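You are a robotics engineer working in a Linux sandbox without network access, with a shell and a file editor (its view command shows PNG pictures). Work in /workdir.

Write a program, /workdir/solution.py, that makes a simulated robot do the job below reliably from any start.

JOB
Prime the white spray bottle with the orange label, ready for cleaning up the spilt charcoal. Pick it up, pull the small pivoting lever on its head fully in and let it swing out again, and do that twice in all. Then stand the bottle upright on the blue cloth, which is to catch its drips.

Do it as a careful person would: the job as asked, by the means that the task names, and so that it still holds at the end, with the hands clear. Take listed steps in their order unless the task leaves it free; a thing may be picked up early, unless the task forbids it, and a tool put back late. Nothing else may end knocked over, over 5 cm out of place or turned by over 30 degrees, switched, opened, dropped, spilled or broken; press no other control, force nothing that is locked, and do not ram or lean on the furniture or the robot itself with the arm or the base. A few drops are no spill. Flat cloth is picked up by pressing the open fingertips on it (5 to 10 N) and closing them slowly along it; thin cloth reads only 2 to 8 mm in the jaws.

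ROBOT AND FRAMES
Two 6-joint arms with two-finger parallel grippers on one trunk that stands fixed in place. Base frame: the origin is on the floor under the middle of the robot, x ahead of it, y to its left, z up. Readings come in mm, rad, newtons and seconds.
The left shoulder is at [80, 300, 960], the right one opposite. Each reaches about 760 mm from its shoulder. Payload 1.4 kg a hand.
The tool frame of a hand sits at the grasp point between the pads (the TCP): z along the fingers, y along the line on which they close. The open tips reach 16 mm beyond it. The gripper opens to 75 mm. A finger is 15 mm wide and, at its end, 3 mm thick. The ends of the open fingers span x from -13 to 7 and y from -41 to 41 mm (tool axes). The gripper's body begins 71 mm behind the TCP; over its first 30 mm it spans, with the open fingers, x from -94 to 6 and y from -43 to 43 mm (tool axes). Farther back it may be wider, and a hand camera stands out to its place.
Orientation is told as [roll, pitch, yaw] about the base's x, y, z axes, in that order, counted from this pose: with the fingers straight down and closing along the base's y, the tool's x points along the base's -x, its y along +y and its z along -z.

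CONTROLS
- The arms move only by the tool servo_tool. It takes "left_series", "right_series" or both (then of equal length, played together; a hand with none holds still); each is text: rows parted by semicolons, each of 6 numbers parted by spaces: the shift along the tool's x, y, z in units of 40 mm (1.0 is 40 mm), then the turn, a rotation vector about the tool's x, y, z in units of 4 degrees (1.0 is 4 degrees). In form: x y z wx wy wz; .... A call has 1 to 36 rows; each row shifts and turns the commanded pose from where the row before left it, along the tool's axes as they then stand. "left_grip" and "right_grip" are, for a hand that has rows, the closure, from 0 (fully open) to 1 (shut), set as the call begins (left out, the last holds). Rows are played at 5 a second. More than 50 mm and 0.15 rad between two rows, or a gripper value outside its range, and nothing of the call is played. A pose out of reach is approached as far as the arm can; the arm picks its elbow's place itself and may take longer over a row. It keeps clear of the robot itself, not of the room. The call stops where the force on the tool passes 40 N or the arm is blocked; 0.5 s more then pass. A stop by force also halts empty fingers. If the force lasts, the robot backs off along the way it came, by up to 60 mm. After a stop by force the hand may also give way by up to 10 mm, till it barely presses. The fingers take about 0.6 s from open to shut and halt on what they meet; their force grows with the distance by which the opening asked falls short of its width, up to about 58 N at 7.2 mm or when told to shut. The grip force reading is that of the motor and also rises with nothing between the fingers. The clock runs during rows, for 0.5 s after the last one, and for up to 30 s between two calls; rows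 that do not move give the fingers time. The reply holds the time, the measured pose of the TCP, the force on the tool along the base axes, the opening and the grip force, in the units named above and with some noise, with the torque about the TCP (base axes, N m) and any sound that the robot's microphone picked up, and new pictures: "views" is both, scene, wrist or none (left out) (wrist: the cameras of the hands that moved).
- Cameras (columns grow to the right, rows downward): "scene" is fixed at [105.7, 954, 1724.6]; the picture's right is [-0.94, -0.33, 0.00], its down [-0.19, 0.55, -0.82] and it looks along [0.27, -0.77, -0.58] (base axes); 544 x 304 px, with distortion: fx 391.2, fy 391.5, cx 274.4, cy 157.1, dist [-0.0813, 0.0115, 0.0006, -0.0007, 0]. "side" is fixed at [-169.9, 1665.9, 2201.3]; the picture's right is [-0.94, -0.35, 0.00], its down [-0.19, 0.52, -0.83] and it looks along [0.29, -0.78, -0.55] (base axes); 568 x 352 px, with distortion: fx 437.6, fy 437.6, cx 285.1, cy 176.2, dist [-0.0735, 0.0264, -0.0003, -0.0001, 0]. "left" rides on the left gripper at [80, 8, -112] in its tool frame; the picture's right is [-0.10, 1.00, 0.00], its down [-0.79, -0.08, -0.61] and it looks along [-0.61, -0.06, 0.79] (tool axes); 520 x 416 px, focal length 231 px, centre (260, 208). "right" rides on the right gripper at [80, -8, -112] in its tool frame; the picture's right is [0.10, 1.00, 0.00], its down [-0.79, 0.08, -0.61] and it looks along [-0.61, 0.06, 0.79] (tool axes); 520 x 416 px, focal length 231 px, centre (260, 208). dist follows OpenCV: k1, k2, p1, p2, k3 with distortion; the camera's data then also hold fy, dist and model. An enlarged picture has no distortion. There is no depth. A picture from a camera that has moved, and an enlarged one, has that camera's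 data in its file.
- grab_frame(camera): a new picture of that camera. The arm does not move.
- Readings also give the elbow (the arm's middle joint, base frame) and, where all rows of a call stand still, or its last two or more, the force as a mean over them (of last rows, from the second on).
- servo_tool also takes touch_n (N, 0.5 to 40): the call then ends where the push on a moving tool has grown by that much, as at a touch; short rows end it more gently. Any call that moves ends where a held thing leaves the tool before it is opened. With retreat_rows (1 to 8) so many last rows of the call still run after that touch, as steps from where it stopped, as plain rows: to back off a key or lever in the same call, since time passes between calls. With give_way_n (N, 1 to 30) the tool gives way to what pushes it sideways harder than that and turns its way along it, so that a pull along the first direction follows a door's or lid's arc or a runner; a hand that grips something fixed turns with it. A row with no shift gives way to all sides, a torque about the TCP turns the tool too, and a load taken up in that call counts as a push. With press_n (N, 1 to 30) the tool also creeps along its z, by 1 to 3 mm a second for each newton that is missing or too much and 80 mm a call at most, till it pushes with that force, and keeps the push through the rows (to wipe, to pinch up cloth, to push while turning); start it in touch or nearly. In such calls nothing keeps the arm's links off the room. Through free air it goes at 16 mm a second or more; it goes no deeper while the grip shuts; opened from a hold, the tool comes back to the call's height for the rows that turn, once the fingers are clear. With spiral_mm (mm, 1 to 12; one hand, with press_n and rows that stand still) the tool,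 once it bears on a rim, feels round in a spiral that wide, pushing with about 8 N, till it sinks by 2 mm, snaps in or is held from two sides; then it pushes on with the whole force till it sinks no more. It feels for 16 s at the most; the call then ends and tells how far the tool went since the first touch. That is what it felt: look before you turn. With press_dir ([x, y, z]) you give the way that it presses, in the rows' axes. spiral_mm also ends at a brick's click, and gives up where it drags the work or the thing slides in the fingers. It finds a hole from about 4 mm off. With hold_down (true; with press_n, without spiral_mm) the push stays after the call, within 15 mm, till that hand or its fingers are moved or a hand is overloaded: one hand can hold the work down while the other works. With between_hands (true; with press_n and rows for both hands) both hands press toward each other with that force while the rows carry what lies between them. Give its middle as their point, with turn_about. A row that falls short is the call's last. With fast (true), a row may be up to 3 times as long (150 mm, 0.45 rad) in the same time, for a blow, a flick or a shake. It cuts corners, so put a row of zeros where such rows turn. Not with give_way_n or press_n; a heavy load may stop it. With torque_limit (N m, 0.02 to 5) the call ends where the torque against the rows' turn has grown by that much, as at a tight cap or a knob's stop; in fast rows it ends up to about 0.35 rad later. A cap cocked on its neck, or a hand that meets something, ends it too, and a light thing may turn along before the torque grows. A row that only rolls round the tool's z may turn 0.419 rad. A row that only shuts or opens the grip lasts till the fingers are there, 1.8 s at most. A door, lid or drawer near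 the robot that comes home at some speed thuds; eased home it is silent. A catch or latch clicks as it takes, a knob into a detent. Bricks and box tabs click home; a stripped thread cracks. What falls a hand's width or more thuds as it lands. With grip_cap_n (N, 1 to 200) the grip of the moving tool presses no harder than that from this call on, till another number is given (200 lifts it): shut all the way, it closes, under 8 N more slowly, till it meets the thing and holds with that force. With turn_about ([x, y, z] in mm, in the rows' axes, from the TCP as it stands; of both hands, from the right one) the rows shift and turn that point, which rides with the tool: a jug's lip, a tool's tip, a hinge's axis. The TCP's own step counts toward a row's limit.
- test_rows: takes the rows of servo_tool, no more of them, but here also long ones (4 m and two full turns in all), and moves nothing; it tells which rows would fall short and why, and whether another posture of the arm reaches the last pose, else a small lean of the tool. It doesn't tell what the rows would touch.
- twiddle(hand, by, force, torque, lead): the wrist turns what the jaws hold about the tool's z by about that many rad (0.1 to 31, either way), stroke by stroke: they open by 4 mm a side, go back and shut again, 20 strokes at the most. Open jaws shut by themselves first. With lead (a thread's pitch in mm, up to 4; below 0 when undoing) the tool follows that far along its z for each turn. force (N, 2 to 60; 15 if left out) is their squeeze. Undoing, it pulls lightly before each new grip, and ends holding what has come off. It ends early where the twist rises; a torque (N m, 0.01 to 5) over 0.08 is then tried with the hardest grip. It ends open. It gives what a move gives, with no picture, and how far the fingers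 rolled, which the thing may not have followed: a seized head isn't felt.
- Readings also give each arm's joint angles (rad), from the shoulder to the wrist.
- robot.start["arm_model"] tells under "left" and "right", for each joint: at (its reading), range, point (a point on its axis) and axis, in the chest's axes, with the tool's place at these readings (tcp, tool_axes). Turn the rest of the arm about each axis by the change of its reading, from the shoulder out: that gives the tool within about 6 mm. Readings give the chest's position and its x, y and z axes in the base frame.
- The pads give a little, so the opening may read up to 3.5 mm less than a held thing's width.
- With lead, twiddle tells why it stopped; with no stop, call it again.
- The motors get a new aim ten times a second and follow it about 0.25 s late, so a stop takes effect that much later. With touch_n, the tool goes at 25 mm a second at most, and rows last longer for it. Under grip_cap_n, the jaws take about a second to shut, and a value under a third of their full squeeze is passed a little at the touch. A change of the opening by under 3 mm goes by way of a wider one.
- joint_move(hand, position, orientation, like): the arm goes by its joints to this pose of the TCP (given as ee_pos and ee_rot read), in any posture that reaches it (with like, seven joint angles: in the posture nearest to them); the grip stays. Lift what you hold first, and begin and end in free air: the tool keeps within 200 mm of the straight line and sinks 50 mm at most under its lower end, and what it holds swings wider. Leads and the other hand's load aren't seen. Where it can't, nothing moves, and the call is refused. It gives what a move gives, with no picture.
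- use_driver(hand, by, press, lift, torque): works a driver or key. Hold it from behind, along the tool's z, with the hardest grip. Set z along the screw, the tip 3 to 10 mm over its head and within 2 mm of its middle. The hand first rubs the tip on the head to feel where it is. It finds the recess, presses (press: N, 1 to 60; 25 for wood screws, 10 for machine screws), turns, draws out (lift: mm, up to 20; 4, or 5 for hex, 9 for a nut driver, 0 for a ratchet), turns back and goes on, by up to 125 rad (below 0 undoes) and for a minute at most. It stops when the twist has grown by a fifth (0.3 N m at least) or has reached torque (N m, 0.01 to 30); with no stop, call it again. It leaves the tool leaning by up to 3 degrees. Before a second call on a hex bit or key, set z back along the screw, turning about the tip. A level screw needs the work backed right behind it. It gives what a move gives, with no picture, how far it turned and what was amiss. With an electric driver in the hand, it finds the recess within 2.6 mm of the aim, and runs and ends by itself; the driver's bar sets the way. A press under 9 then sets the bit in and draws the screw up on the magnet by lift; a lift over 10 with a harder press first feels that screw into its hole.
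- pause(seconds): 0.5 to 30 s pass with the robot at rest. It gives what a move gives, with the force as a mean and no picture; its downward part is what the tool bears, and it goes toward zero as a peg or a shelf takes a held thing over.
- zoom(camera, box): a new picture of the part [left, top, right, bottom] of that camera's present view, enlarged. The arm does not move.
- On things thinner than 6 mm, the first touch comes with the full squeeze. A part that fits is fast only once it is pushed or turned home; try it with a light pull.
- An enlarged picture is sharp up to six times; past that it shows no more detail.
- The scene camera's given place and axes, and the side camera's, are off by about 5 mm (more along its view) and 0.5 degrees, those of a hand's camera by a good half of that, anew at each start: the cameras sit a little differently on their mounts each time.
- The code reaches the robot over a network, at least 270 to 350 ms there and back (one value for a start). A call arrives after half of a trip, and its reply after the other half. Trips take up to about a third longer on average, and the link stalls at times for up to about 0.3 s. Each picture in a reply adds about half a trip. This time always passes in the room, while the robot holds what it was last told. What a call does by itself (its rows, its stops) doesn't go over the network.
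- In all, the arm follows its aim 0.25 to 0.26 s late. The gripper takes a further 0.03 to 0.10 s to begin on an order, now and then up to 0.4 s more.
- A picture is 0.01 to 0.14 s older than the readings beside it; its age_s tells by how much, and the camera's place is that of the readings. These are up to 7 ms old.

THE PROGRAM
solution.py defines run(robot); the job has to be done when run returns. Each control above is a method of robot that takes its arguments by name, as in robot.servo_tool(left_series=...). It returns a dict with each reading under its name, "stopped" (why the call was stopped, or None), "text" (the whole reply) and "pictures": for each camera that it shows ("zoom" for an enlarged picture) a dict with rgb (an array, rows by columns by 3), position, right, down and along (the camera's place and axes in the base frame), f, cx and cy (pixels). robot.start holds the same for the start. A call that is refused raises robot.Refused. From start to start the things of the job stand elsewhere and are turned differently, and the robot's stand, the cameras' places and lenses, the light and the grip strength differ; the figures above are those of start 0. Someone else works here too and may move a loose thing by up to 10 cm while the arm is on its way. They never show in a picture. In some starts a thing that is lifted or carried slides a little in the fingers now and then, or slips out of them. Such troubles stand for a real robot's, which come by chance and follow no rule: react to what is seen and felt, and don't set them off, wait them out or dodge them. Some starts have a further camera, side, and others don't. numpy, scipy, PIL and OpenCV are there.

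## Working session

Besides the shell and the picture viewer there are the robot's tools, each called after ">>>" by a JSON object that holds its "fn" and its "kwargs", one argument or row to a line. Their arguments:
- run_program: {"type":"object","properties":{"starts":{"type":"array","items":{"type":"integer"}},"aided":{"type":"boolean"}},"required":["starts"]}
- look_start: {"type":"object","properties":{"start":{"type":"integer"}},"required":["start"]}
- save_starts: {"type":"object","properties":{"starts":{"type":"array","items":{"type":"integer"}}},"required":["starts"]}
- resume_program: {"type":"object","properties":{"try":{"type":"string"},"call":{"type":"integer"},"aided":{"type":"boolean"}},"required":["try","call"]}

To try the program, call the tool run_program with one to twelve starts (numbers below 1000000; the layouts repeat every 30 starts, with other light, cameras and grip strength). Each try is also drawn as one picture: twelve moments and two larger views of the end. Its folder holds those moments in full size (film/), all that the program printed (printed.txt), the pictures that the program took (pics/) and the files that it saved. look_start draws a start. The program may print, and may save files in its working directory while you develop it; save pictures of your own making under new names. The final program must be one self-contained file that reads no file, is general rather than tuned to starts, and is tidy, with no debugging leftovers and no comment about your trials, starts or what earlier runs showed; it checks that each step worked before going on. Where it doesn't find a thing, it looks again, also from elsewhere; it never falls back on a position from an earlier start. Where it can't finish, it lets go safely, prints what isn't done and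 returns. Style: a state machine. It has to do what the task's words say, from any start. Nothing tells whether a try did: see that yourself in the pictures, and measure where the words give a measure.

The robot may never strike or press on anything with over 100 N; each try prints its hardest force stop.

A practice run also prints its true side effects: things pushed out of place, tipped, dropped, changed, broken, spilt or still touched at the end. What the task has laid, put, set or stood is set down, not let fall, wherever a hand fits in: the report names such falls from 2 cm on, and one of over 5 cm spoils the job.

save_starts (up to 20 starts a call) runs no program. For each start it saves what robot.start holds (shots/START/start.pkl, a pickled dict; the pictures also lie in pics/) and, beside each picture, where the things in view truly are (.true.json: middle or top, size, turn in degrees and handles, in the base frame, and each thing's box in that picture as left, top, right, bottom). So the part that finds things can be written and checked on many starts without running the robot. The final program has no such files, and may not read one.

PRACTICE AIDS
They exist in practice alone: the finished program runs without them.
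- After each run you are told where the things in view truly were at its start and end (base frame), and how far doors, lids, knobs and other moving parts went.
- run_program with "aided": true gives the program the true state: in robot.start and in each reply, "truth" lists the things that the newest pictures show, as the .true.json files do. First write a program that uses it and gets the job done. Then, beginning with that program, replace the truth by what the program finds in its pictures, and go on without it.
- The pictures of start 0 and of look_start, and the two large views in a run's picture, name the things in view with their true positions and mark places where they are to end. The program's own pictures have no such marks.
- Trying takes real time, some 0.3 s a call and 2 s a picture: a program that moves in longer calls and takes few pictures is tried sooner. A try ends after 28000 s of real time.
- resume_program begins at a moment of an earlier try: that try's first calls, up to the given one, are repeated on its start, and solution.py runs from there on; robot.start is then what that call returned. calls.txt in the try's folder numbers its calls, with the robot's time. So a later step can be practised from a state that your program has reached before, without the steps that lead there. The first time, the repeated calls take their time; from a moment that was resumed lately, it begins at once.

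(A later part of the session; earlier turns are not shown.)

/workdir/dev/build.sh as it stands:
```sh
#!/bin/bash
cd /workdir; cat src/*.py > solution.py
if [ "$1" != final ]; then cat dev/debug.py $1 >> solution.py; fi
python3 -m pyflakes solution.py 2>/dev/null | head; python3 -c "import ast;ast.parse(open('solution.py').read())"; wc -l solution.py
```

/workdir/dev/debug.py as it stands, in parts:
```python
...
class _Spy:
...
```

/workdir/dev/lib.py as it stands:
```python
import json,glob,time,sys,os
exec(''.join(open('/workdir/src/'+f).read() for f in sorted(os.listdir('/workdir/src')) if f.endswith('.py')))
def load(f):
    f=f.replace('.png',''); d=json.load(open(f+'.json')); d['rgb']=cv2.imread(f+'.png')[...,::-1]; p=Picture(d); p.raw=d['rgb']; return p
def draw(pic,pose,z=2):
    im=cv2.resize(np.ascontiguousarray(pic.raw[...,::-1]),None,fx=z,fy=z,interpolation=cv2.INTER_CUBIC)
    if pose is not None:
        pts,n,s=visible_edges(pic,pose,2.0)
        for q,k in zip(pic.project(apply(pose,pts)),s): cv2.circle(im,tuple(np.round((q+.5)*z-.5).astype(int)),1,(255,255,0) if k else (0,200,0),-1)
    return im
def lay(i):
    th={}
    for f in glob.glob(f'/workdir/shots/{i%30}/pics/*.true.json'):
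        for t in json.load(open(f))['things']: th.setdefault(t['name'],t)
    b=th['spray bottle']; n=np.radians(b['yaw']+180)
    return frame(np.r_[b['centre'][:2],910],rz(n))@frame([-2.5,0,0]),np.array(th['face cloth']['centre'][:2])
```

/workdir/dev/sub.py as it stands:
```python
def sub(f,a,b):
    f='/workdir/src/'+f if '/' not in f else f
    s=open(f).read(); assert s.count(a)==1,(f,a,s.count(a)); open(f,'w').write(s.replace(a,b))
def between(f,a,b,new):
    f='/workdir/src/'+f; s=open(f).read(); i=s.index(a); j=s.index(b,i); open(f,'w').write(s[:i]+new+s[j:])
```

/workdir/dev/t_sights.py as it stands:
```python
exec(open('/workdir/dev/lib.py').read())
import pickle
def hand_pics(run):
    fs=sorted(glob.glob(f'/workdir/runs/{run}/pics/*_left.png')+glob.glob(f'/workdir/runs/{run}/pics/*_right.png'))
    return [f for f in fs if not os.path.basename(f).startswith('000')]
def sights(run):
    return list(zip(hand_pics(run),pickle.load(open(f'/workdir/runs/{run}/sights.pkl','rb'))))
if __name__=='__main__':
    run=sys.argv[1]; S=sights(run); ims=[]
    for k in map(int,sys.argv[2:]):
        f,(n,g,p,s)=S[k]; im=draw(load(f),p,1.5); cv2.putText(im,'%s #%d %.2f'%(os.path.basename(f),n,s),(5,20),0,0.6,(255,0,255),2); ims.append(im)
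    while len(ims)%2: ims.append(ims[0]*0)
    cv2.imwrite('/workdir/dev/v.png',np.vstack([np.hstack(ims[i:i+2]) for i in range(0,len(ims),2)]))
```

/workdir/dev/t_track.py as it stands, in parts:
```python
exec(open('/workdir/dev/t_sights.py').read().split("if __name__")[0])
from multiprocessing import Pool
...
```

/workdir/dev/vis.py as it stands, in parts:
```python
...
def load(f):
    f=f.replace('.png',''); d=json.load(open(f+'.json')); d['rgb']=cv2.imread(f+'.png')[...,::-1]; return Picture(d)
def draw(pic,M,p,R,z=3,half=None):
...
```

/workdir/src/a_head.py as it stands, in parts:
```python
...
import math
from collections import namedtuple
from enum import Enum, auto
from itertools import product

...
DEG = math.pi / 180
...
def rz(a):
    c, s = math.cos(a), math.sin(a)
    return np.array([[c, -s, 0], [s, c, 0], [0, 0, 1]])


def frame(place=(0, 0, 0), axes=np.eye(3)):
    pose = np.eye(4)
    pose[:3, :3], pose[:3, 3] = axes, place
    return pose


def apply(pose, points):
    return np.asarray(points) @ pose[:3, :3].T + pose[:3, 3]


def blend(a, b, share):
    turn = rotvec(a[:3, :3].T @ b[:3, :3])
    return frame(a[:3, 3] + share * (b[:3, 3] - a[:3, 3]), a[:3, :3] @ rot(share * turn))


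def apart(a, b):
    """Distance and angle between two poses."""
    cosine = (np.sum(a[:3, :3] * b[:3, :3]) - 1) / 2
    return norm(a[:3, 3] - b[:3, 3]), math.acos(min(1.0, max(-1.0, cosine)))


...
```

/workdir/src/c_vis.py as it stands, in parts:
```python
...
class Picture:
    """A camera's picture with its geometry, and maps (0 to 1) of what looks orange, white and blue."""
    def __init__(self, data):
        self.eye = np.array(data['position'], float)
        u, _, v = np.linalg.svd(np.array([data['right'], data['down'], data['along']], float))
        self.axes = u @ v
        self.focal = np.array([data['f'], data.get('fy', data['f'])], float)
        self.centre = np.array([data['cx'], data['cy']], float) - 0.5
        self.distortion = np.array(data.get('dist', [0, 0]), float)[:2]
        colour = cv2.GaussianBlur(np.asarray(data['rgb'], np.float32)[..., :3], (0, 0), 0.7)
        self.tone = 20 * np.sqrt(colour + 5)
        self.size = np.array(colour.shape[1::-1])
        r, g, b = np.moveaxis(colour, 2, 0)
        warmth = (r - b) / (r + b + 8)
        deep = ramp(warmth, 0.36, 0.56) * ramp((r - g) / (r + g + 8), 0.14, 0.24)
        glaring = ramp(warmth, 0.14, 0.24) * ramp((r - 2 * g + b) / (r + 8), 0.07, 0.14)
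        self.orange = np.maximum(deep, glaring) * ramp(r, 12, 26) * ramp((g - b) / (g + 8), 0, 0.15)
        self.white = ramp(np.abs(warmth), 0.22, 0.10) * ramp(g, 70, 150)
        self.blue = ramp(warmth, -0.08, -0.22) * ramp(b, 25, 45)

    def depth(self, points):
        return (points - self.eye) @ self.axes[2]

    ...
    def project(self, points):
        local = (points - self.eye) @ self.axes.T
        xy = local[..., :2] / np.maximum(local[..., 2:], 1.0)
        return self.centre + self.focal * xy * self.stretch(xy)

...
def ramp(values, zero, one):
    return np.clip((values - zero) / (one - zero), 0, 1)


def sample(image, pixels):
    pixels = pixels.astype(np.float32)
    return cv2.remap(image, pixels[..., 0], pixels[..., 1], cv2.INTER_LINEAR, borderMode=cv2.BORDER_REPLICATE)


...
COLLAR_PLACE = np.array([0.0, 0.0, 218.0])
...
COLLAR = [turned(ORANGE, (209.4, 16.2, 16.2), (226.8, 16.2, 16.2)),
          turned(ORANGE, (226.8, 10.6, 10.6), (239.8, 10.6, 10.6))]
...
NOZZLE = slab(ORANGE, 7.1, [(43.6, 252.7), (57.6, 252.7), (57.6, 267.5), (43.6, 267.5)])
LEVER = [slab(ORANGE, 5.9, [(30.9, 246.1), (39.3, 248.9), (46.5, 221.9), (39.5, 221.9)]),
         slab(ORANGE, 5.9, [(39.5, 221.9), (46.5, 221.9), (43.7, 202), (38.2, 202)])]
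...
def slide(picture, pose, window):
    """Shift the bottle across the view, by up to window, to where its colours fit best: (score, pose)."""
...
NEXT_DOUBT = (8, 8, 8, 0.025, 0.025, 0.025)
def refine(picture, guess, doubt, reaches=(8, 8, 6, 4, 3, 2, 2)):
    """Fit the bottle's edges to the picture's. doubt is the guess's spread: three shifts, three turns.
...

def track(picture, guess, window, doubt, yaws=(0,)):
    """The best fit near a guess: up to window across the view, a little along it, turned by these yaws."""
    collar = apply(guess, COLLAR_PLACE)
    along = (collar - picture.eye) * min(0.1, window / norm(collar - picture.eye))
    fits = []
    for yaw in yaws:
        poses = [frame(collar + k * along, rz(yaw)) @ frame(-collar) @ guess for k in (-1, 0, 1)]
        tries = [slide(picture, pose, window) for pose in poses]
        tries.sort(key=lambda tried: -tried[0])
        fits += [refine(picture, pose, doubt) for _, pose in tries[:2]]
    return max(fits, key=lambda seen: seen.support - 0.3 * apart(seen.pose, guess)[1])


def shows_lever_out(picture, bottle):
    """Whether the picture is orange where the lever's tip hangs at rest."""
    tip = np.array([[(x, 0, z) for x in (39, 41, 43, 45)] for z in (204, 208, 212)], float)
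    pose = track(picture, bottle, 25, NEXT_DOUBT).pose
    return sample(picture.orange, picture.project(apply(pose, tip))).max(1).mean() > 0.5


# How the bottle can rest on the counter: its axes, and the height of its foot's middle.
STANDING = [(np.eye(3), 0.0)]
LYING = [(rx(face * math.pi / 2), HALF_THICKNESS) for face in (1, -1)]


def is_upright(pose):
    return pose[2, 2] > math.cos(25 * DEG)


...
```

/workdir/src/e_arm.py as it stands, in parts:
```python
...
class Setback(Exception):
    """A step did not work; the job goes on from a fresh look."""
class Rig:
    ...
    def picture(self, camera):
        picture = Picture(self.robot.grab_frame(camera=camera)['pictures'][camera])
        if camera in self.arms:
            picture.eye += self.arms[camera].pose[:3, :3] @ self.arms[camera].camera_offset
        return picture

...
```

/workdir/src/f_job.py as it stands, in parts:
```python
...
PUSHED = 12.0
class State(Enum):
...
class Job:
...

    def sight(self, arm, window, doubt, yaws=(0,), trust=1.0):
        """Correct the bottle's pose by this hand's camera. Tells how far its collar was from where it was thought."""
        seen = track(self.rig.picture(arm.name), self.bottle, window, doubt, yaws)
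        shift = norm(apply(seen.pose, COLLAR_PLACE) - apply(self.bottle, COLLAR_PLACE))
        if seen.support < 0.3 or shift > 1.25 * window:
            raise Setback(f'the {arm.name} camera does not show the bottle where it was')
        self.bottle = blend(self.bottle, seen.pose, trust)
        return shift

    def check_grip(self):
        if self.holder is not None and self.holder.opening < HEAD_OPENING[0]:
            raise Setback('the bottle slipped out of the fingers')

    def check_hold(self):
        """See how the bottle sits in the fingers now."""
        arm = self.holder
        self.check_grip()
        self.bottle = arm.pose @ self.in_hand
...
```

View /workdir/dev/v.png

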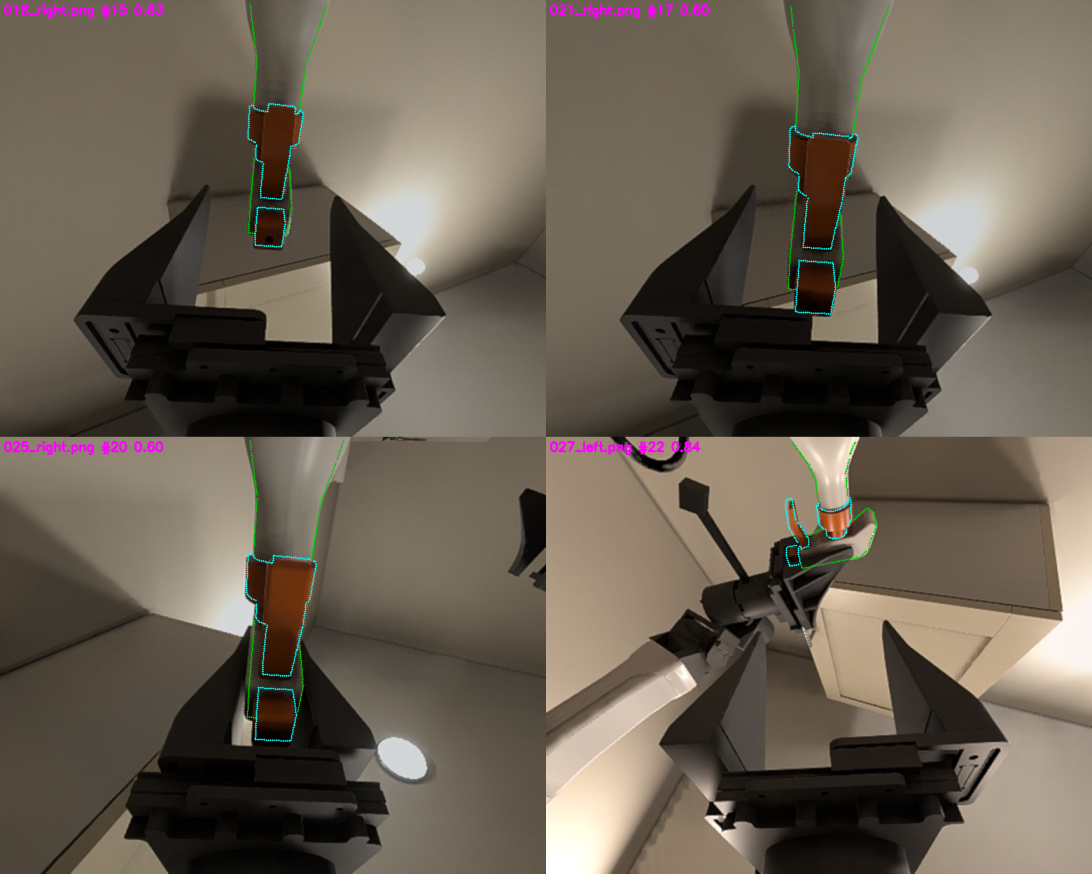

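```bash
cd /workdir && python3 - <<'E'
import cv2,glob,numpy as np,os
out=[]
for d in sorted(glob.glob('runs/*')):
    fs=[f for f in sorted(glob.glob(d+'/pics/*_right.png')+glob.glob(d+'/pics/*_left.png')) if '/000' not in f]
    if len(fs)<3: continue
    v=[]
    for f in fs:
        im=cv2.imread(f); 
        if im.shape[0]!=416: continue
        v.append(im[330:410,200:320].mean())
    out.append((np.median(v),min(v),max(v),os.path.basename(d)))
out.sort()
for o in out[:14]: print('%.1f %.1f %.1f %s'%o)
print(len(out),np.percentile([o[0] for o in out],[10,50,90]))
a=[cv2.imread(f'runs/{r}/pics/{p}.png') for r in ('036_start1037','037_start1037') for p in ('000_scene','007_scene')]
cv2.imwrite('dev/v.png',np.vstack([np.hstack(a[:2]),np.hstack(a[2:])]))
E
cat runs/036_start1037/pics/019_right.json | tr -d ' \n'; echo; cat runs/037_start1037/pics/018_right.json | tr -d ' \n'
```

```text
1.2 1.0 1.4 036_start1037
14.6 12.7 20.8 034_start1020
16.2 8.4 20.3 037_start1037
17.5 14.8 22.9 030_start150
17.7 13.1 20.5 029_start128
18.1 15.3 27.6 036_start1041
18.2 16.0 21.6 030_start164
18.2 14.6 24.8 033_start193
18.5 14.9 25.1 036_start1040
18.7 14.2 25.4 036_start1036
18.9 12.9 23.2 035_start1028
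19.0 14.6 29.1 035_start1025
19.2 16.0 21.2 032_start201
19.5 14.7 26.6 029_start140
63 [18.20282986 21.45642361 25.65296181]
{"position":[382.7,-228.6,1102.0],"right":[-0.4105,0.9071,-0.0931],"down":[-0.5277,-0.153,0.8356],"along":[0.7436,0.3922,0.5415],"f":230.6,"cx":260.0,"cy":208.0,"age_s":0.021}
{"position":[385.1,-230.9,1100.5],"right":[-0.4203,0.9009,-0.1084],"down":[-0.538,-0.1512,0.8293],"along":[0.7307,0.4069,0.5481],"f":230.6,"cx":260.0,"cy":208.0,"age_s":0.052}
```

View /workdir/dev/v.png

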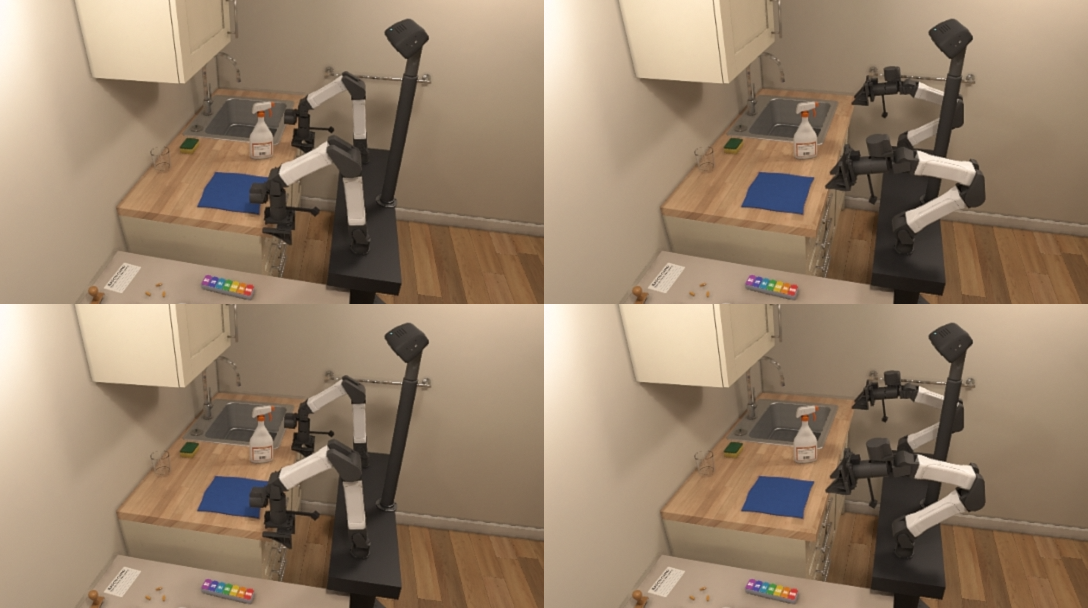

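```bash
cd /workdir && python3 - <<'E'
import cv2,glob,numpy as np,os
d='runs/036_start1037/pics/'
for cam in ('scene','side','zoom','right'):
    print(cam,[(os.path.basename(f)[:3],int(np.percentile(cv2.imread(f).max(2),2))) for f in sorted(glob.glob(d+'*_%s.png'%cam))][:16])
fs=['008_side','009_zoom','025_side','026_zoom']+[os.path.basename(sorted(glob.glob(d+'*_%s.png'%c))[-1])[:-4] for c in ('scene','right')]
ims=[cv2.resize(cv2.imread(d+f+'.png'),(400,300),interpolation=cv2.INTER_AREA) for f in fs]
for im,f in zip(ims,fs): cv2.putText(im,f,(5,18),0,.6,(255,0,255),2)
cv2.imwrite('dev/v.png',np.vstack([np.hstack(ims[:3]),np.hstack(ims[3:])]))
E
```

```text
scene [('000', 40), ('007', 40), ('024', 40), ('040', 41), ('056', 41), ('072', 40), ('088', 40), ('104', 41), ('120', 40), ('136', 41), ('152', 41), ('167', 41), ('182', 40)]
side [('000', 42), ('008', 30), ('025', 30), ('041', 30), ('057', 30), ('073', 29), ('089', 30), ('105', 30), ('121', 30), ('137', 30), ('153', 30), ('168', 30), ('183', 30)]
zoom [('009', 42), ('026', 42), ('042', 42), ('058', 43), ('074', 39), ('090', 43), ('106', 41), ('122', 42), ('138', 42), ('154', 42), ('169', 42), ('184', 42)]
right [('000', 20), ('011', 0), ('014', 0), ('016', 0), ('019', 0), ('028', 0), ('031', 0), ('033', 0), ('035', 0), ('044', 0), ('047', 0), ('049', 0), ('051', 0), ('060', 0), ('063', 0), ('065', 0)]
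```

View /workdir/dev/v.png

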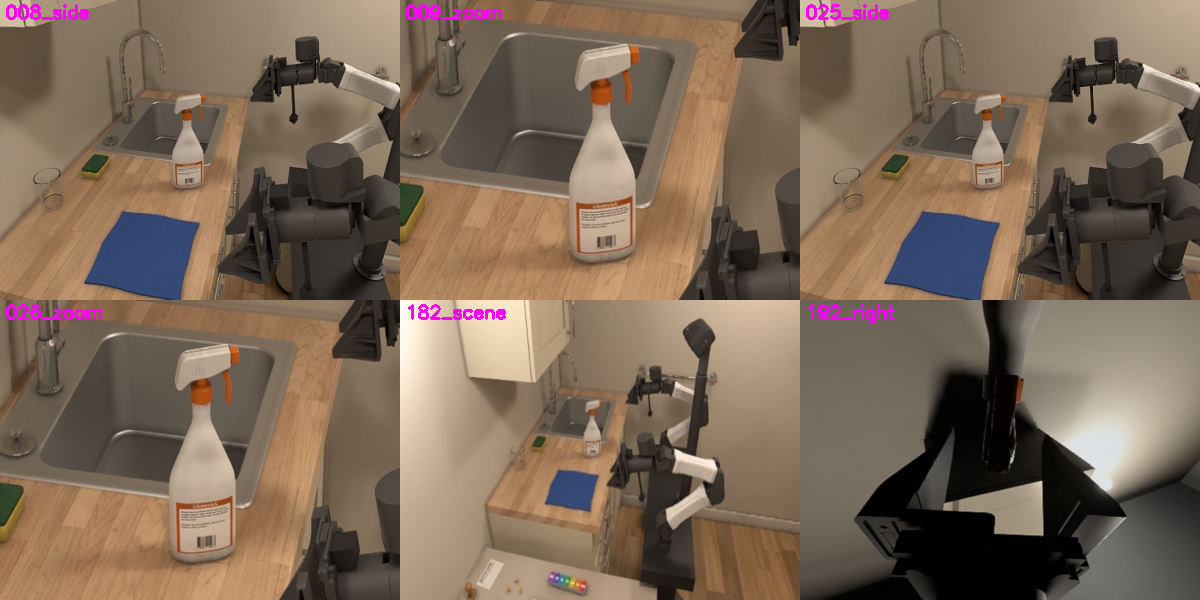

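>>> {"fn": "resume_program", "kwargs": {
  "try": "036_start1037",
  "call": 18,
  "aided": false
}}

```text
start 1037: the program crashed; ended at 30 s after 0 calls; force stops 0; side effects: none; picture: runs/038_start1037/film.png
truly, at the start (base frame, mm): spray bottle middle [524.0, -162.0, 1045.0], turned 22.0 degrees; spray bottle trigger middle [490.0, -176.0, 1135.0], turned to -0.0 degrees (shut 0.0, open 20.0); face cloth middle [572.0, 128.0, 913.0], its own corners [[441.0, 249.0, 913.0], [449.0, 6.0, 914.0], [695.0, 13.0, 913.0], [687.0, 255.0, 914.0]], 100% lying open; pill box's Monday lid middle [422.0, 496.0, 784.0], turned to -0.0 degrees (shut 0.0, open 125.0); pill box's Tuesday lid middle [448.0, 495.0, 784.0], turned to -0.0 degrees (shut 0.0, open 125.0); pill box's Wednesday lid middle [474.0, 493.0, 784.0], turned to -0.0 degrees (shut 0.0, open 125.0); pill box's Thursday lid middle [500.0, 491.0, 784.0], turned to -0.0 degrees (shut 0.0, open 125.0); pill box middle [500.0, 492.0, 771.0], turned -4.0 degrees; pill box's Friday lid middle [526.0, 489.0, 784.0], turned to -0.0 degrees (shut 0.0, open 125.0); pill box's Saturday lid middle [552.0, 487.0, 784.0], turned to -0.0 degrees (shut 0.0, open 125.0); pill box's Sunday lid middle [578.0, 486.0, 784.0], turned to -0.0 degrees (shut 0.0, open 125.0); top sink unit drawer middle [626.0, 52.0, 779.0], slid to 0.0 (shut 0.0, open 475.0)
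truly, at the end (base frame, mm): spray bottle middle [524.0, -162.0, 1045.0], turned 22.0 degrees; spray bottle trigger middle [490.0, -176.0, 1135.0], turned to -0.0 degrees (shut 0.0, open 20.0); face cloth middle [572.0, 128.0, 913.0], its own corners [[441.0, 249.0, 913.0], [449.0, 6.0, 914.0], [695.0, 13.0, 913.0], [687.0, 255.0, 914.0]], 100% lying open; pill box's Monday lid middle [422.0, 496.0, 784.0], turned to -0.0 degrees (shut 0.0, open 125.0); pill box's Tuesday lid middle [448.0, 495.0, 784.0], turned to -0.0 degrees (shut 0.0, open 125.0); pill box's Wednesday lid middle [474.0, 493.0, 784.0], turned to -0.0 degrees (shut 0.0, open 125.0); pill box's Thursday lid middle [500.0, 491.0, 784.0], turned to -0.0 degrees (shut 0.0, open 125.0); pill box's Friday lid middle [526.0, 489.0, 784.0], turned to -0.0 degrees (shut 0.0, open 125.0); pill box middle [500.0, 492.0, 771.0], turned -4.0 degrees; pill box's Saturday lid middle [552.0, 487.0, 784.0], turned to -0.0 degrees (shut 0.0, open 125.0)
truly, parts that move: spray bottle trigger turns from 0 (shut) to 20 (open) degrees: -0 at the start, -0 to -0 on the way, -0 at the end; pill box's Monday lid turns from 0 (shut) to 125 (open) degrees: -0 at the start, -0 to -0 on the way, -0 at the end; pill box's Tuesday lid turns from 0 (shut) to 125 (open) degrees: -0 at the start, -0 to -0 on the way, -0 at the end; pill box's Wednesday lid turns from 0 (shut) to 125 (open) degrees: -0 at the start, -0 to -0 on the way, -0 at the end; pill box's Thursday lid turns from 0 (shut) to 125 (open) degrees: -0 at the start, -0 to -0 on the way, -0 at the end; pill box's Friday lid turns from 0 (shut) to 125 (open) degrees: -0 at the start, -0 to -0 on the way, -0 at the end; pill box's Saturday lid turns from 0 (shut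) to 125 (open) degrees: -0 at the start, -0 to -0 on the way, -0 at the end; pill box's Sunday lid turns from 0 (shut) to 125 (open) degrees: -0 at the start, -0 to -0 on the way, -0 at the end
Traceback (most recent call last):
  File "solution.py", line 1276, in run
    Job(_Spy(robot)).run()
    ~~~^^^^^^^^^^^^^
  File "solution.py", line 930, in __init__
    self.rig = Rig(robot)
               ~~~^^^^^^^
  File "solution.py", line 1251, in new
    try: out=old(self,*a,**k)
             ~~~^^^^^^^^^^^^^
  File "solution.py", line 783, in __init__
    self.arms = {name: Arm(self, name) for name in SIDES}
                       ~~~^^^^^^^^^^^^
  File "solution.py", line 815, in __init__
    self.camera_offset = camera_offset(Picture(rig.readings['pictures'][name]), self.pose)
                                               ~~~~~~~~~~~~~~~~~~~~~~~~^^^^^^
KeyError: 'left'
```

```bash
cd /workdir && cat > dev/x_resume.py <<'E'
MOST_ROUNDS=3
def run(robot):
    s=_Spy(robot); s.start=dict(robot.start); s.start['pictures']={c:robot.grab_frame(camera=c)['pictures'][c] for c in ('left','right','scene','side')}
    j=Job(s); j.ready=lambda:State.SURVEY; j.run()
E
dev/build.sh dev/x_resume.py
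```

```text
1280 solution.py
```

>>> {"fn": "resume_program", "kwargs": {
  "try": "036_start1037",
  "call": 18,
  "aided": false
}}

```text
start 1037: the program ran to its end; ended at 86 s after 46 calls; force stops 0; side effects: none; picture: runs/039_start1037/film.png
truly, at the start (base frame, mm): spray bottle middle [524.0, -162.0, 1045.0], turned 22.0 degrees; spray bottle trigger middle [490.0, -176.0, 1135.0], turned to -0.0 degrees (shut 0.0, open 20.0); face cloth middle [572.0, 128.0, 913.0], its own corners [[441.0, 249.0, 913.0], [449.0, 6.0, 914.0], [695.0, 13.0, 913.0], [687.0, 255.0, 914.0]], 100% lying open; pill box's Monday lid middle [422.0, 496.0, 784.0], turned to -0.0 degrees (shut 0.0, open 125.0); pill box's Tuesday lid middle [448.0, 495.0, 784.0], turned to -0.0 degrees (shut 0.0, open 125.0); pill box's Wednesday lid middle [474.0, 493.0, 784.0], turned to -0.0 degrees (shut 0.0, open 125.0); pill box's Thursday lid middle [500.0, 491.0, 784.0], turned to -0.0 degrees (shut 0.0, open 125.0); pill box middle [500.0, 492.0, 771.0], turned -4.0 degrees; pill box's Friday lid middle [526.0, 489.0, 784.0], turned to -0.0 degrees (shut 0.0, open 125.0); pill box's Saturday lid middle [552.0, 487.0, 784.0], turned to -0.0 degrees (shut 0.0, open 125.0); pill box's Sunday lid middle [578.0, 486.0, 784.0], turned to -0.0 degrees (shut 0.0, open 125.0); top sink unit drawer middle [626.0, 52.0, 779.0], slid to 0.0 (shut 0.0, open 475.0)
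truly, at the end (base frame, mm): spray bottle middle [524.0, -162.0, 1045.0], turned 22.0 degrees; spray bottle trigger middle [490.0, -176.0, 1135.0], turned to -0.0 degrees (shut 0.0, open 20.0); face cloth middle [572.0, 128.0, 913.0], its own corners [[441.0, 249.0, 913.0], [449.0, 6.0, 914.0], [695.0, 13.0, 913.0], [687.0, 255.0, 914.0]], 100% lying open; pill box's Monday lid middle [422.0, 496.0, 784.0], turned to -0.0 degrees (shut 0.0, open 125.0); pill box's Tuesday lid middle [448.0, 495.0, 784.0], turned to -0.0 degrees (shut 0.0, open 125.0); pill box's Wednesday lid middle [474.0, 493.0, 784.0], turned to -0.0 degrees (shut 0.0, open 125.0); pill box's Thursday lid middle [500.0, 491.0, 784.0], turned to -0.0 degrees (shut 0.0, open 125.0); pill box's Friday lid middle [526.0, 489.0, 784.0], turned to -0.0 degrees (shut 0.0, open 125.0); pill box middle [500.0, 492.0, 771.0], turned -4.0 degrees; pill box's Saturday lid middle [552.0, 487.0, 784.0], turned to -0.0 degrees (shut 0.0, open 125.0)
truly, parts that move: spray bottle trigger turns from 0 (shut) to 20 (open) degrees: -0 at the start, -0 to -0 on the way, -0 at the end; pill box's Monday lid turns from 0 (shut) to 125 (open) degrees: -0 at the start, -0 to -0 on the way, -0 at the end; pill box's Tuesday lid turns from 0 (shut) to 125 (open) degrees: -0 at the start, -0 to -0 on the way, -0 at the end; pill box's Wednesday lid turns from 0 (shut) to 125 (open) degrees: -0 at the start, -0 to -0 on the way, -0 at the end; pill box's Thursday lid turns from 0 (shut) to 125 (open) degrees: -0 at the start, -0 to -0 on the way, -0 at the end; pill box's Friday lid turns from 0 (shut) to 125 (open) degrees: -0 at the start, -0 to -0 on the way, -0 at the end; pill box's Saturday lid turns from 0 (shut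) to 125 (open) degrees: -0 at the start, -0 to -0 on the way, -0 at the end; pill box's Sunday lid turns from 0 (shut) to 125 (open) degrees: -0 at the start, -0 to -0 on the way, -0 at the end
PICK: the right camera does not show the bottle where it was
PICK: the right camera does not show the bottle where it was
PICK: the right camera does not show the bottle where it was
Not done: the lever was pulled 0 of 2 times.
Not done: the bottle was not stood on the cloth.
```

```bash
cd /workdir && grep -E "^[A-Z]|sight" runs/039_start1037/log.txt | cut -c1-70 | head -9; ls runs/039_start1037/pics | grep -E "(left|right).png" | tr '\n' ' '
cat > dev/t_dark.py <<'E'
exec(open('/workdir/dev/t_sights.py').read().split("if __name__")[0])
run='039_start1037'
S=list(zip(hand_pics(run)[2:],pickle.load(open(f'/workdir/runs/{run}/sights.pkl','rb'))))
def lifted(rgb,K=120,p=0.5,sig=1.6,hi=30):
    rgb=np.asarray(rgb,np.float32); smooth=cv2.GaussianBlur(rgb,(0,0),sig)
    rgb=rgb+ramp(smooth.max(2,keepdims=True),hi,hi/3)*(smooth-rgb)
    return rgb*np.maximum(1,(K/(rgb.max(2,keepdims=True)+1))**p)
def loadl(f,**k):
    f=f.replace('.png',''); d=json.load(open(f+'.json')); d['rgb']=lifted(cv2.imread(f+'.png')[...,::-1],**k); p=Picture(d); p.raw=d['rgb'].clip(0,255).astype(np.uint8); return p
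if __name__=='__main__':
    for k in (None,dict(),dict(K=200),dict(K=120,p=.7),dict(K=200,p=.7),dict(K=200,p=.7,sig=1.2),dict(K=200,p=.7,sig=2.2),dict(K=200,p=.85)):
        o=[]
        for f,(n,g,p,s) in S:
            if norm(apply(g,COLLAR_PLACE)-load(f).eye)>215: continue
            r=track(load(f) if k is None else loadl(f,**k),g,25,NEXT_DOUBT); o.append('%.2f/%.0f/%.1f'%(r.support,norm(apply(r.pose,COLLAR_PLACE)-apply(g,COLLAR_PLACE)),apart(r.pose,g)[1]/DEG))
        print(k,*o)
E
python3 dev/t_dark.py
```

```text
SURVEY bottle None cloth None
PICK bottle [527 -157 918 yaw -158 tilt -0.1 0.0] cloth 574 127
  #5 sight 0.74 moved -4 3 -0 / 1.1
  #7 sight 0.62 moved -0 -3 -1 / 1.7
  #9 sight 0.43 moved 4 -1 -0 / 0.6
  #11 sight 0.11 moved 7 28 -1 / 1.2
RECOVER bottle [532 -153 917 yaw -157 tilt -1.5 -1.5] cloth 574 127
SURVEY bottle [532 -153 917 yaw -157 tilt -1.5 -1.5] cloth 574 127
PICK bottle [527 -157 918 yaw -158 tilt -0.1 0.1] cloth 574 127
025_left.png 026_right.png 033_right.png 036_right.png 038_right.png 040_right.png 049_right.png 052_right.png 054_right.png 056_right.png 065_right.png 068_right.png 070_right.png 072_right.png None 0.43/3/0.6 0.06/16/0.5 0.43/5/1.3 0.05/12/0.5 0.44/5/1.3 0.13/27/0.8
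{} 0.58/3/0.6 0.45/4/0.9 0.61/5/1.1 0.40/3/1.2 0.58/3/1.1 0.47/3/1.2
{'K': 200} 0.61/3/0.5 0.54/3/1.2 0.63/4/1.2 0.47/3/0.4 0.58/4/1.3 0.53/3/0.2
{'K': 120, 'p': 0.7} 0.61/5/0.7 0.58/3/1.0 0.65/3/1.0 0.57/3/0.8 0.58/4/1.4 0.61/3/0.4
{'K': 200, 'p': 0.7} 0.63/5/0.8 0.56/3/1.1 0.64/4/1.0 0.55/3/1.1 0.59/4/1.5 0.61/3/0.5
{'K': 200, 'p': 0.7, 'sig': 1.2} 0.61/5/0.7 0.60/2/1.8 0.69/4/1.0 0.59/3/0.8 0.60/3/1.4 0.64/3/0.5
{'K': 200, 'p': 0.7, 'sig': 2.2} 0.59/5/0.4 0.49/3/0.9 0.60/4/1.1 0.49/4/0.4 0.56/3/1.4 0.51/3/0.8
{'K': 200, 'p': 0.85} 0.57/4/0.5 0.53/3/1.4 0.58/4/1.0 0.54/4/0.2 0.54/3/1.5 0.57/3/0.6
```

```bash
cd /workdir && cat > dev/t_dark2.py <<'E'
exec(open('/workdir/dev/t_dark.py').read().split("if __name__=='__main__':\n    for k in (None")[0])
from multiprocessing import Pool
KW=dict(K=200,p=.7,sig=1.2)
def one(run):
    out=[]; rng=np.random.default_rng(1)
    for f,(n,g,p,s) in (S if run=='039_start1037' else sights(run)):
        a,b=load(f),loadl(f,**KW)
        if norm(apply(g,COLLAR_PLACE)-apply(p,COLLAR_PLACE))>15 and s>.3: continue
        ra,rb=track(a,g,25,NEXT_DOUBT),track(b,g,25,NEXT_DOUBT)
        wrong=frame(a.axes[0]*rng.choice([-1,1])*rng.uniform(70,100))@g
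        wa,wb=track(a,wrong,25,NEXT_DOUBT),track(b,wrong,25,NEXT_DOUBT)
        out.append((ra.support,rb.support,norm(apply(ra.pose,COLLAR_PLACE)-apply(rb.pose,COLLAR_PLACE)),apart(ra.pose,rb.pose)[1]/DEG,wa.support,wb.support))
    return np.array(out)
runs=['039_start1037']+sorted(os.path.basename(os.path.dirname(f)) for f in glob.glob('/workdir/runs/03[37]*/sights.pkl'))
R=Pool(2).map(one,runs)
for r,a in zip(runs,R): print(r,len(a),'sup %.2f %.2f'%tuple(a[:,:2].mean(0)),'min %.2f %.2f'%tuple(a[:,:2].min(0)),'diff %.1f max %.1f ang %.1f'%(a[:,2].mean(),a[:,2].max(),a[:,3].mean()),'wrong max %.2f %.2f'%tuple(a[:,4:].max(0)))
E
time python3 dev/t_dark2.py
```

```text
039_start1037 12 sup 0.48 0.65 min 0.05 0.58 diff 7.9 max 27.2 ang 0.9 wrong max 0.09 0.10
033_start182 21 sup 0.89 0.87 min 0.81 0.75 diff 1.3 max 6.9 ang 0.3 wrong max 0.21 0.20
033_start183 19 sup 0.86 0.83 min 0.77 0.73 diff 0.9 max 6.0 ang 0.2 wrong max 0.17 0.19
033_start184 21 sup 0.82 0.78 min 0.67 0.60 diff 1.1 max 6.5 ang 0.4 wrong max 0.12 0.16
033_start186 15 sup 0.83 0.82 min 0.71 0.65 diff 0.9 max 2.6 ang 0.4 wrong max 0.14 0.14
033_start192 15 sup 0.82 0.80 min 0.76 0.74 diff 0.4 max 1.1 ang 0.4 wrong max 0.14 0.14
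033_start193 17 sup 0.75 0.73 min 0.59 0.59 diff 1.3 max 4.1 ang 0.5 wrong max 0.21 0.13
033_start200 20 sup 0.77 0.75 min 0.61 0.60 diff 0.4 max 1.1 ang 0.3 wrong max 0.22 0.17
033_start202 15 sup 0.76 0.72 min 0.61 0.55 diff 0.5 max 1.2 ang 0.2 wrong max 0.13 0.14
033_start203 13 sup 0.87 0.84 min 0.83 0.79 diff 0.5 max 1.6 ang 0.3 wrong max 0.14 0.14
033_start207 14 sup 0.81 0.78 min 0.64 0.65 diff 0.6 max 2.6 ang 0.4 wrong max 0.14 0.13
033_start223 16 sup 0.80 0.79 min 0.62 0.67 diff 0.8 max 3.2 ang 0.3 wrong max 0.15 0.14
033_start231 13 sup 0.85 0.82 min 0.72 0.65 diff 0.7 max 3.3 ang 0.4 wrong max 0.11 0.15
037_start1037 14 sup 0.76 0.73 min 0.58 0.61 diff 1.0 max 4.9 ang 0.4 wrong max 0.12 0.12
real	0m35.305s
user	1m6.986s
sys	0m0.227s
```

```bash
cd /workdir && python3 - <<'E'
exec(open('dev/sub.py').read())
sub('a_head.py','''from collections import namedtuple
''','''from collections import namedtuple
from copy import copy
''')
sub('c_vis.py','''        colour = cv2.GaussianBlur(np.asarray(data['rgb'], np.float32)[..., :3], (0, 0), 0.7)
        self.tone = 20 * np.sqrt(colour + 5)
        self.size = np.array(colour.shape[1::-1])
''','''        self.rgb = np.asarray(data['rgb'], np.float32)[..., :3]
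        self.size = np.array(self.rgb.shape[1::-1])
        self.map_colours()

    def map_colours(self):
        colour = cv2.GaussianBlur(self.rgb, (0, 0), 0.7)
        self.tone = 20 * np.sqrt(colour + 5)
''')
sub('c_vis.py','''    def depth(self, points):
''','''    def brightened(self):
        """This picture with its deep shadows smoothed and lifted, keeping their hue."""
        smooth, other = cv2.GaussianBlur(self.rgb, (0, 0), 1.2), copy(self)
        rgb = self.rgb + ramp(smooth.max(2, keepdims=True), 30, 10) * (smooth - self.rgb)
        other.rgb = rgb * np.maximum(1, (200 / (rgb.max(2, keepdims=True) + 1)) ** 0.7)
        other.map_colours()
        return other

    def depth(self, points):
''')
between('c_vis.py','def track(','# How the bottle can rest','''def track(picture, guess, window, doubt, yaws=(0,)):
    """The best fit near a guess: up to window across the view, a little along it, turned by these yaws.

    Where the fit is poor, the bottle may be in shadow, and the brightened picture is tried too.
    """
    collar = apply(guess, COLLAR_PLACE)
    along = (collar - picture.eye) * min(0.1, window / norm(collar - picture.eye))

    def fit(view):
        fits = []
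        for yaw in yaws:
            poses = [frame(collar + k * along, rz(yaw)) @ frame(-collar) @ guess for k in (-1, 0, 1)]
            tries = sorted((slide(view, pose, window) for pose in poses), key=lambda tried: -tried[0])
            fits += [refine(view, pose, doubt) for _, pose in tries[:2]]
        return max(fits, key=lambda seen: seen.support - 0.3 * apart(seen.pose, guess)[1])

    plain = fit(picture)
    return plain if plain.support > 0.6 else max(plain, fit(picture.brightened()), key=lambda seen: seen.support)


def shows_lever_out(picture, bottle):
    """Whether the picture is orange where the lever's tip hangs at rest."""
    tip = np.array([[(x, 0, z) for x in (39, 41, 43, 45)] for z in (204, 208, 212)], float)
    pixels = picture.project(apply(track(picture, bottle, 25, NEXT_DOUBT).pose, tip))
    return any(sample(view.orange, pixels).max(1).mean() > 0.5 for view in (picture, picture.brightened()))


''')
E
dev/build.sh dev/x_resume.py
```

```text
1300 solution.py
```

>>> {"fn": "resume_program", "kwargs": {
  "try": "036_start1037",
  "call": 18,
  "aided": true
}}

```text
start 1037: the program ran to its end; ended at 125 s after 69 calls; force stops 0; side effects: none; picture: runs/040_start1037/film.png
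truly, at the start (base frame, mm): spray bottle middle [524.0, -162.0, 1045.0], turned 22.0 degrees; spray bottle trigger middle [490.0, -176.0, 1135.0], turned to -0.0 degrees (shut 0.0, open 20.0); face cloth middle [572.0, 128.0, 913.0], its own corners [[441.0, 249.0, 913.0], [449.0, 6.0, 914.0], [695.0, 13.0, 913.0], [687.0, 255.0, 914.0]], 100% lying open; pill box's Monday lid middle [422.0, 496.0, 784.0], turned to -0.0 degrees (shut 0.0, open 125.0); pill box's Tuesday lid middle [448.0, 495.0, 784.0], turned to -0.0 degrees (shut 0.0, open 125.0); pill box's Wednesday lid middle [474.0, 493.0, 784.0], turned to -0.0 degrees (shut 0.0, open 125.0); pill box's Thursday lid middle [500.0, 491.0, 784.0], turned to -0.0 degrees (shut 0.0, open 125.0); pill box middle [500.0, 492.0, 771.0], turned -4.0 degrees; pill box's Friday lid middle [526.0, 489.0, 784.0], turned to -0.0 degrees (shut 0.0, open 125.0); pill box's Saturday lid middle [552.0, 487.0, 784.0], turned to -0.0 degrees (shut 0.0, open 125.0); pill box's Sunday lid middle [578.0, 486.0, 784.0], turned to -0.0 degrees (shut 0.0, open 125.0); top sink unit drawer middle [626.0, 52.0, 779.0], slid to 0.0 (shut 0.0, open 475.0)
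truly, at the end (base frame, mm): spray bottle middle [545.0, 131.0, 1049.0], turned 39.0 degrees; spray bottle trigger middle [514.0, 107.0, 1138.0], turned to -0.0 degrees (shut 0.0, open 20.0); face cloth middle [572.0, 129.0, 913.0], its own corners [[441.0, 249.0, 913.0], [449.0, 7.0, 914.0], [695.0, 13.0, 913.0], [687.0, 255.0, 914.0]], 100% lying open; pill box's Monday lid middle [422.0, 496.0, 784.0], turned to -0.0 degrees (shut 0.0, open 125.0); pill box's Tuesday lid middle [448.0, 495.0, 784.0], turned to -0.0 degrees (shut 0.0, open 125.0); pill box's Wednesday lid middle [474.0, 493.0, 784.0], turned to -0.0 degrees (shut 0.0, open 125.0); pill box's Thursday lid middle [500.0, 491.0, 784.0], turned to -0.0 degrees (shut 0.0, open 125.0); pill box's Friday lid middle [526.0, 489.0, 784.0], turned to -0.0 degrees (shut 0.0, open 125.0); pill box middle [500.0, 492.0, 771.0], turned -4.0 degrees; pill box's Saturday lid middle [552.0, 487.0, 784.0], turned to -0.0 degrees (shut 0.0, open 125.0)
truly, parts that move: spray bottle trigger turns from 0 (shut) to 20 (open) degrees: -0 at the start, -0 to 20 on the way, -0 at the end; pill box's Monday lid turns from 0 (shut) to 125 (open) degrees: -0 at the start, -0 to -0 on the way, -0 at the end; pill box's Tuesday lid turns from 0 (shut) to 125 (open) degrees: -0 at the start, -0 to -0 on the way, -0 at the end; pill box's Wednesday lid turns from 0 (shut) to 125 (open) degrees: -0 at the start, -0 to -0 on the way, -0 at the end; pill box's Thursday lid turns from 0 (shut) to 125 (open) degrees: -0 at the start, -0 to -0 on the way, -0 at the end; pill box's Friday lid turns from 0 (shut) to 125 (open) degrees: -0 at the start, -0 to -0 on the way, -0 at the end; pill box's Saturday lid turns from 0 (shut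) to 125 (open) degrees: -0 at the start, -0 to -0 on the way, -0 at the end; pill box's Sunday lid turns from 0 (shut) to 125 (open) degrees: -0 at the start, -0 to -0 on the way, -0 at the end
Done: the bottle is primed and stands on the cloth.
```

```bash
cd /workdir && python3 dev/summ2.py 040; grep -E "^[A-Z]|sight" runs/040_start1037/log.txt | cut -c1-60 | tr '\n' ';' | sed 's/  */ /g'; python3 - <<'E'
exec(open('/workdir/dev/t_sights.py').read().split("if __name__")[0])
run='040_start1037'
S=list(zip(hand_pics(run)[2:],pickle.load(open(f'/workdir/runs/{run}/sights.pkl','rb'))))
print(); print([(os.path.basename(f)[:5],int(cv2.imread(f)[330:410,200:320].mean())) for f,_ in S])
ims=[]
for k in np.argsort([s[1][3] for s in S])[:3]:
    f,(n,g,p,s)=S[k]; im=draw(load(f),p,1); cv2.putText(im,'#%d %.2f'%(n,s),(5,20),0,0.6,(255,0,255),2); ims.append(im[:,60:460])
cv2.imwrite('dev/v.png',np.hstack(ims))
E
```

```text
040_start1037 su pi li pu de su
     sup [0.4  0.44] turn 4 lead 10.9 F 9 trig ['20.0@70', '20.0@69'] grips 23.8(2 0 249) 51.7(16 -2 203) 52.0(16 -2 203)
SURVEY bottle None cloth None;PICK bottle [527 -157 918 yaw -158 tilt -0.1 0.0] cloth 574 ; #5 sight 0.76 moved -5 2 -0 / 1.4; #7 sight 0.66 moved 1 -2 -1 / 1.5; #9 sight 0.65 moved 4 -0 -0 / 0.5; #11 sight 0.68 moved 2 -1 -1 / 0.4; #13 sight 0.69 moved 0 -2 -0 / 0.2; #15 sight 0.64 moved 0 0 0 / 0.3; #17 sight 0.45 moved -1 1 -1 / 0.4;LIFT bottle [532 -160 915 yaw -156 tilt -0.8 0.1] cloth 574 ; #20 sight 0.40 moved 0 -0 -4 / 3.1;PUMP bottle [544 -52 988 yaw -113 tilt 0.9 -0.3] cloth 574 1; #22 sight 0.63 moved -15 6 23 / 4.0; #24 sight 0.59 moved 1 1 -2 / 0.2; #26 sight 0.55 moved 1 -2 -2 / 1.2; #28 sight 0.48 moved -2 0 -5 / 0.8; #30 sight 0.49 moved -0 -2 3 / 1.8; #32 sight 0.47 moved -3 1 -4 / 1.5; #34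 sight 0.46 moved 2 0 4 / 0.9; #36 sight 0.53 moved 1 0 3 / 1.0; #38 sight 0.46 moved 4 1 1 / 1.4; #40 sight 0.48 moved -2 1 -2 / 0.4; #42 sight 0.44 moved -1 -1 -7 / 0.4; #44 sight 0.48 moved -3 -3 -4 / 0.4; #46 sight 0.47 moved -1 -1 0 / 0.3; #49 sight 0.44 moved -1 1 -2 / 0.6; #52 sight 0.46 moved 2 1 9 / 1.5;DELIVER bottle [541 -64 1001 yaw -111 tilt -3.0 3.5] cloth 5; #55 sight 0.45 moved 0 0 -0 / 0.5;SURVEY bottle [550 141 926 yaw -142 tilt -0.6 -2.3] cloth 57;
[('033_r', 1), ('036_r', 1), ('038_r', 1), ('040_r', 1), ('043_r', 1), ('045_r', 1), ('047_r', 0), ('052_r', 9), ('054_l', 4), ('057_l', 4), ('059_l', 4), ('061_l', 5), ('064_l', 5), ('066_l', 4), ('068_l', 5), ('071_l', 4), ('073_l', 5), ('076_l', 5), ('078_l', 5), ('080_l', 7), ('083_l', 5), ('086_l', 6), ('090_l', 6), ('094_r', 8)]
```

View /workdir/dev/v.png

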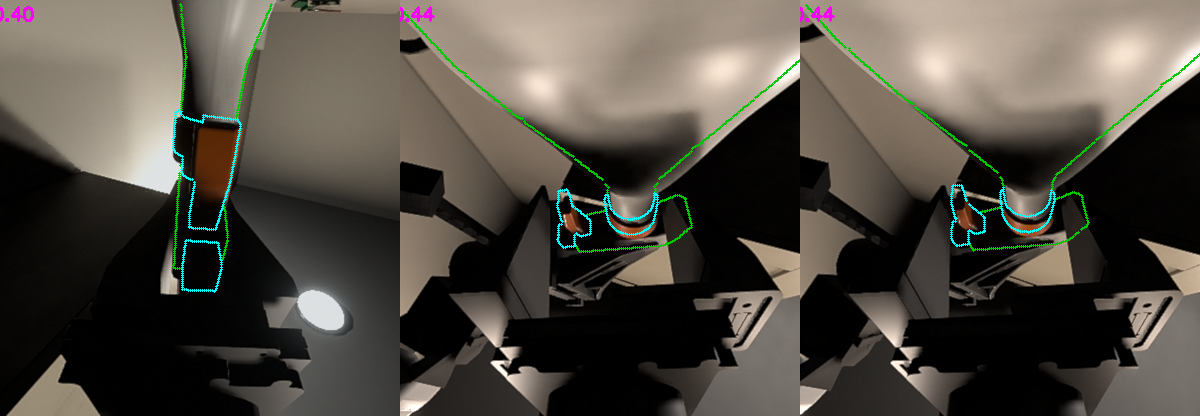

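```bash
cd /workdir && python3 - <<'E'
exec(open('dev/sub.py').read())
sub('c_vis.py','''def shows_lever_out(''','''def is_in_shadow(picture, bottle):
    """Whether the picture is nearly black where the bottle's orange parts should be."""
    middles = np.array([[part.points.mean(0) for part in COLLAR + LEVER + [NOZZLE]]])
    return np.median(sample(picture.rgb.max(2), picture.project(apply(bottle, middles)))) < 12


def shows_lever_out(''')
between('f_job.py','    def sight(','    def check_grip(','''    def sight(self, arm, window, doubt, yaws=(0,), trust=1.0):
        """Correct the bottle's pose by this hand's camera. Tells how far its collar was from where it was thought.

        A poor fit counts only in part for a small correction. A hand that is already at the bottle and shades it
        goes by what it saw last; closing the fingers will tell whether that was right.
        """
        picture = self.rig.picture(arm.name)
        seen = track(picture, self.bottle, window, doubt, yaws)
        shift = norm(apply(seen.pose, COLLAR_PLACE) - apply(self.bottle, COLLAR_PLACE))
        if seen.support < 0.3 and arm in self.near_bottle and is_in_shadow(picture, self.bottle):
            return 0.0
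        if seen.support < 0.3 or shift > 1.25 * window:
            raise Setback(f'the {arm.name} camera does not show the bottle where it was')
        self.bottle = blend(self.bottle, seen.pose, trust * (1.0 if shift > PUSHED else ramp(seen.support, 0.25, 0.6)))
        return shift

''')
E
cat dev/x_resume.py > dev/x_darker.py; cat >> dev/x_darker.py <<'E'
_pi=Picture.__init__
def _dk(p,data):
    if 'dist' not in data and np.shape(data['rgb'])[0]==416:
        data=dict(data); c=np.asarray(data['rgb'],np.float32); data['rgb']=np.round(np.clip(c-8,0,255))
    _pi(p,data)
Picture.__init__=_dk
E
dev/build.sh dev/x_darker.py
```

```text
1319 solution.py
```

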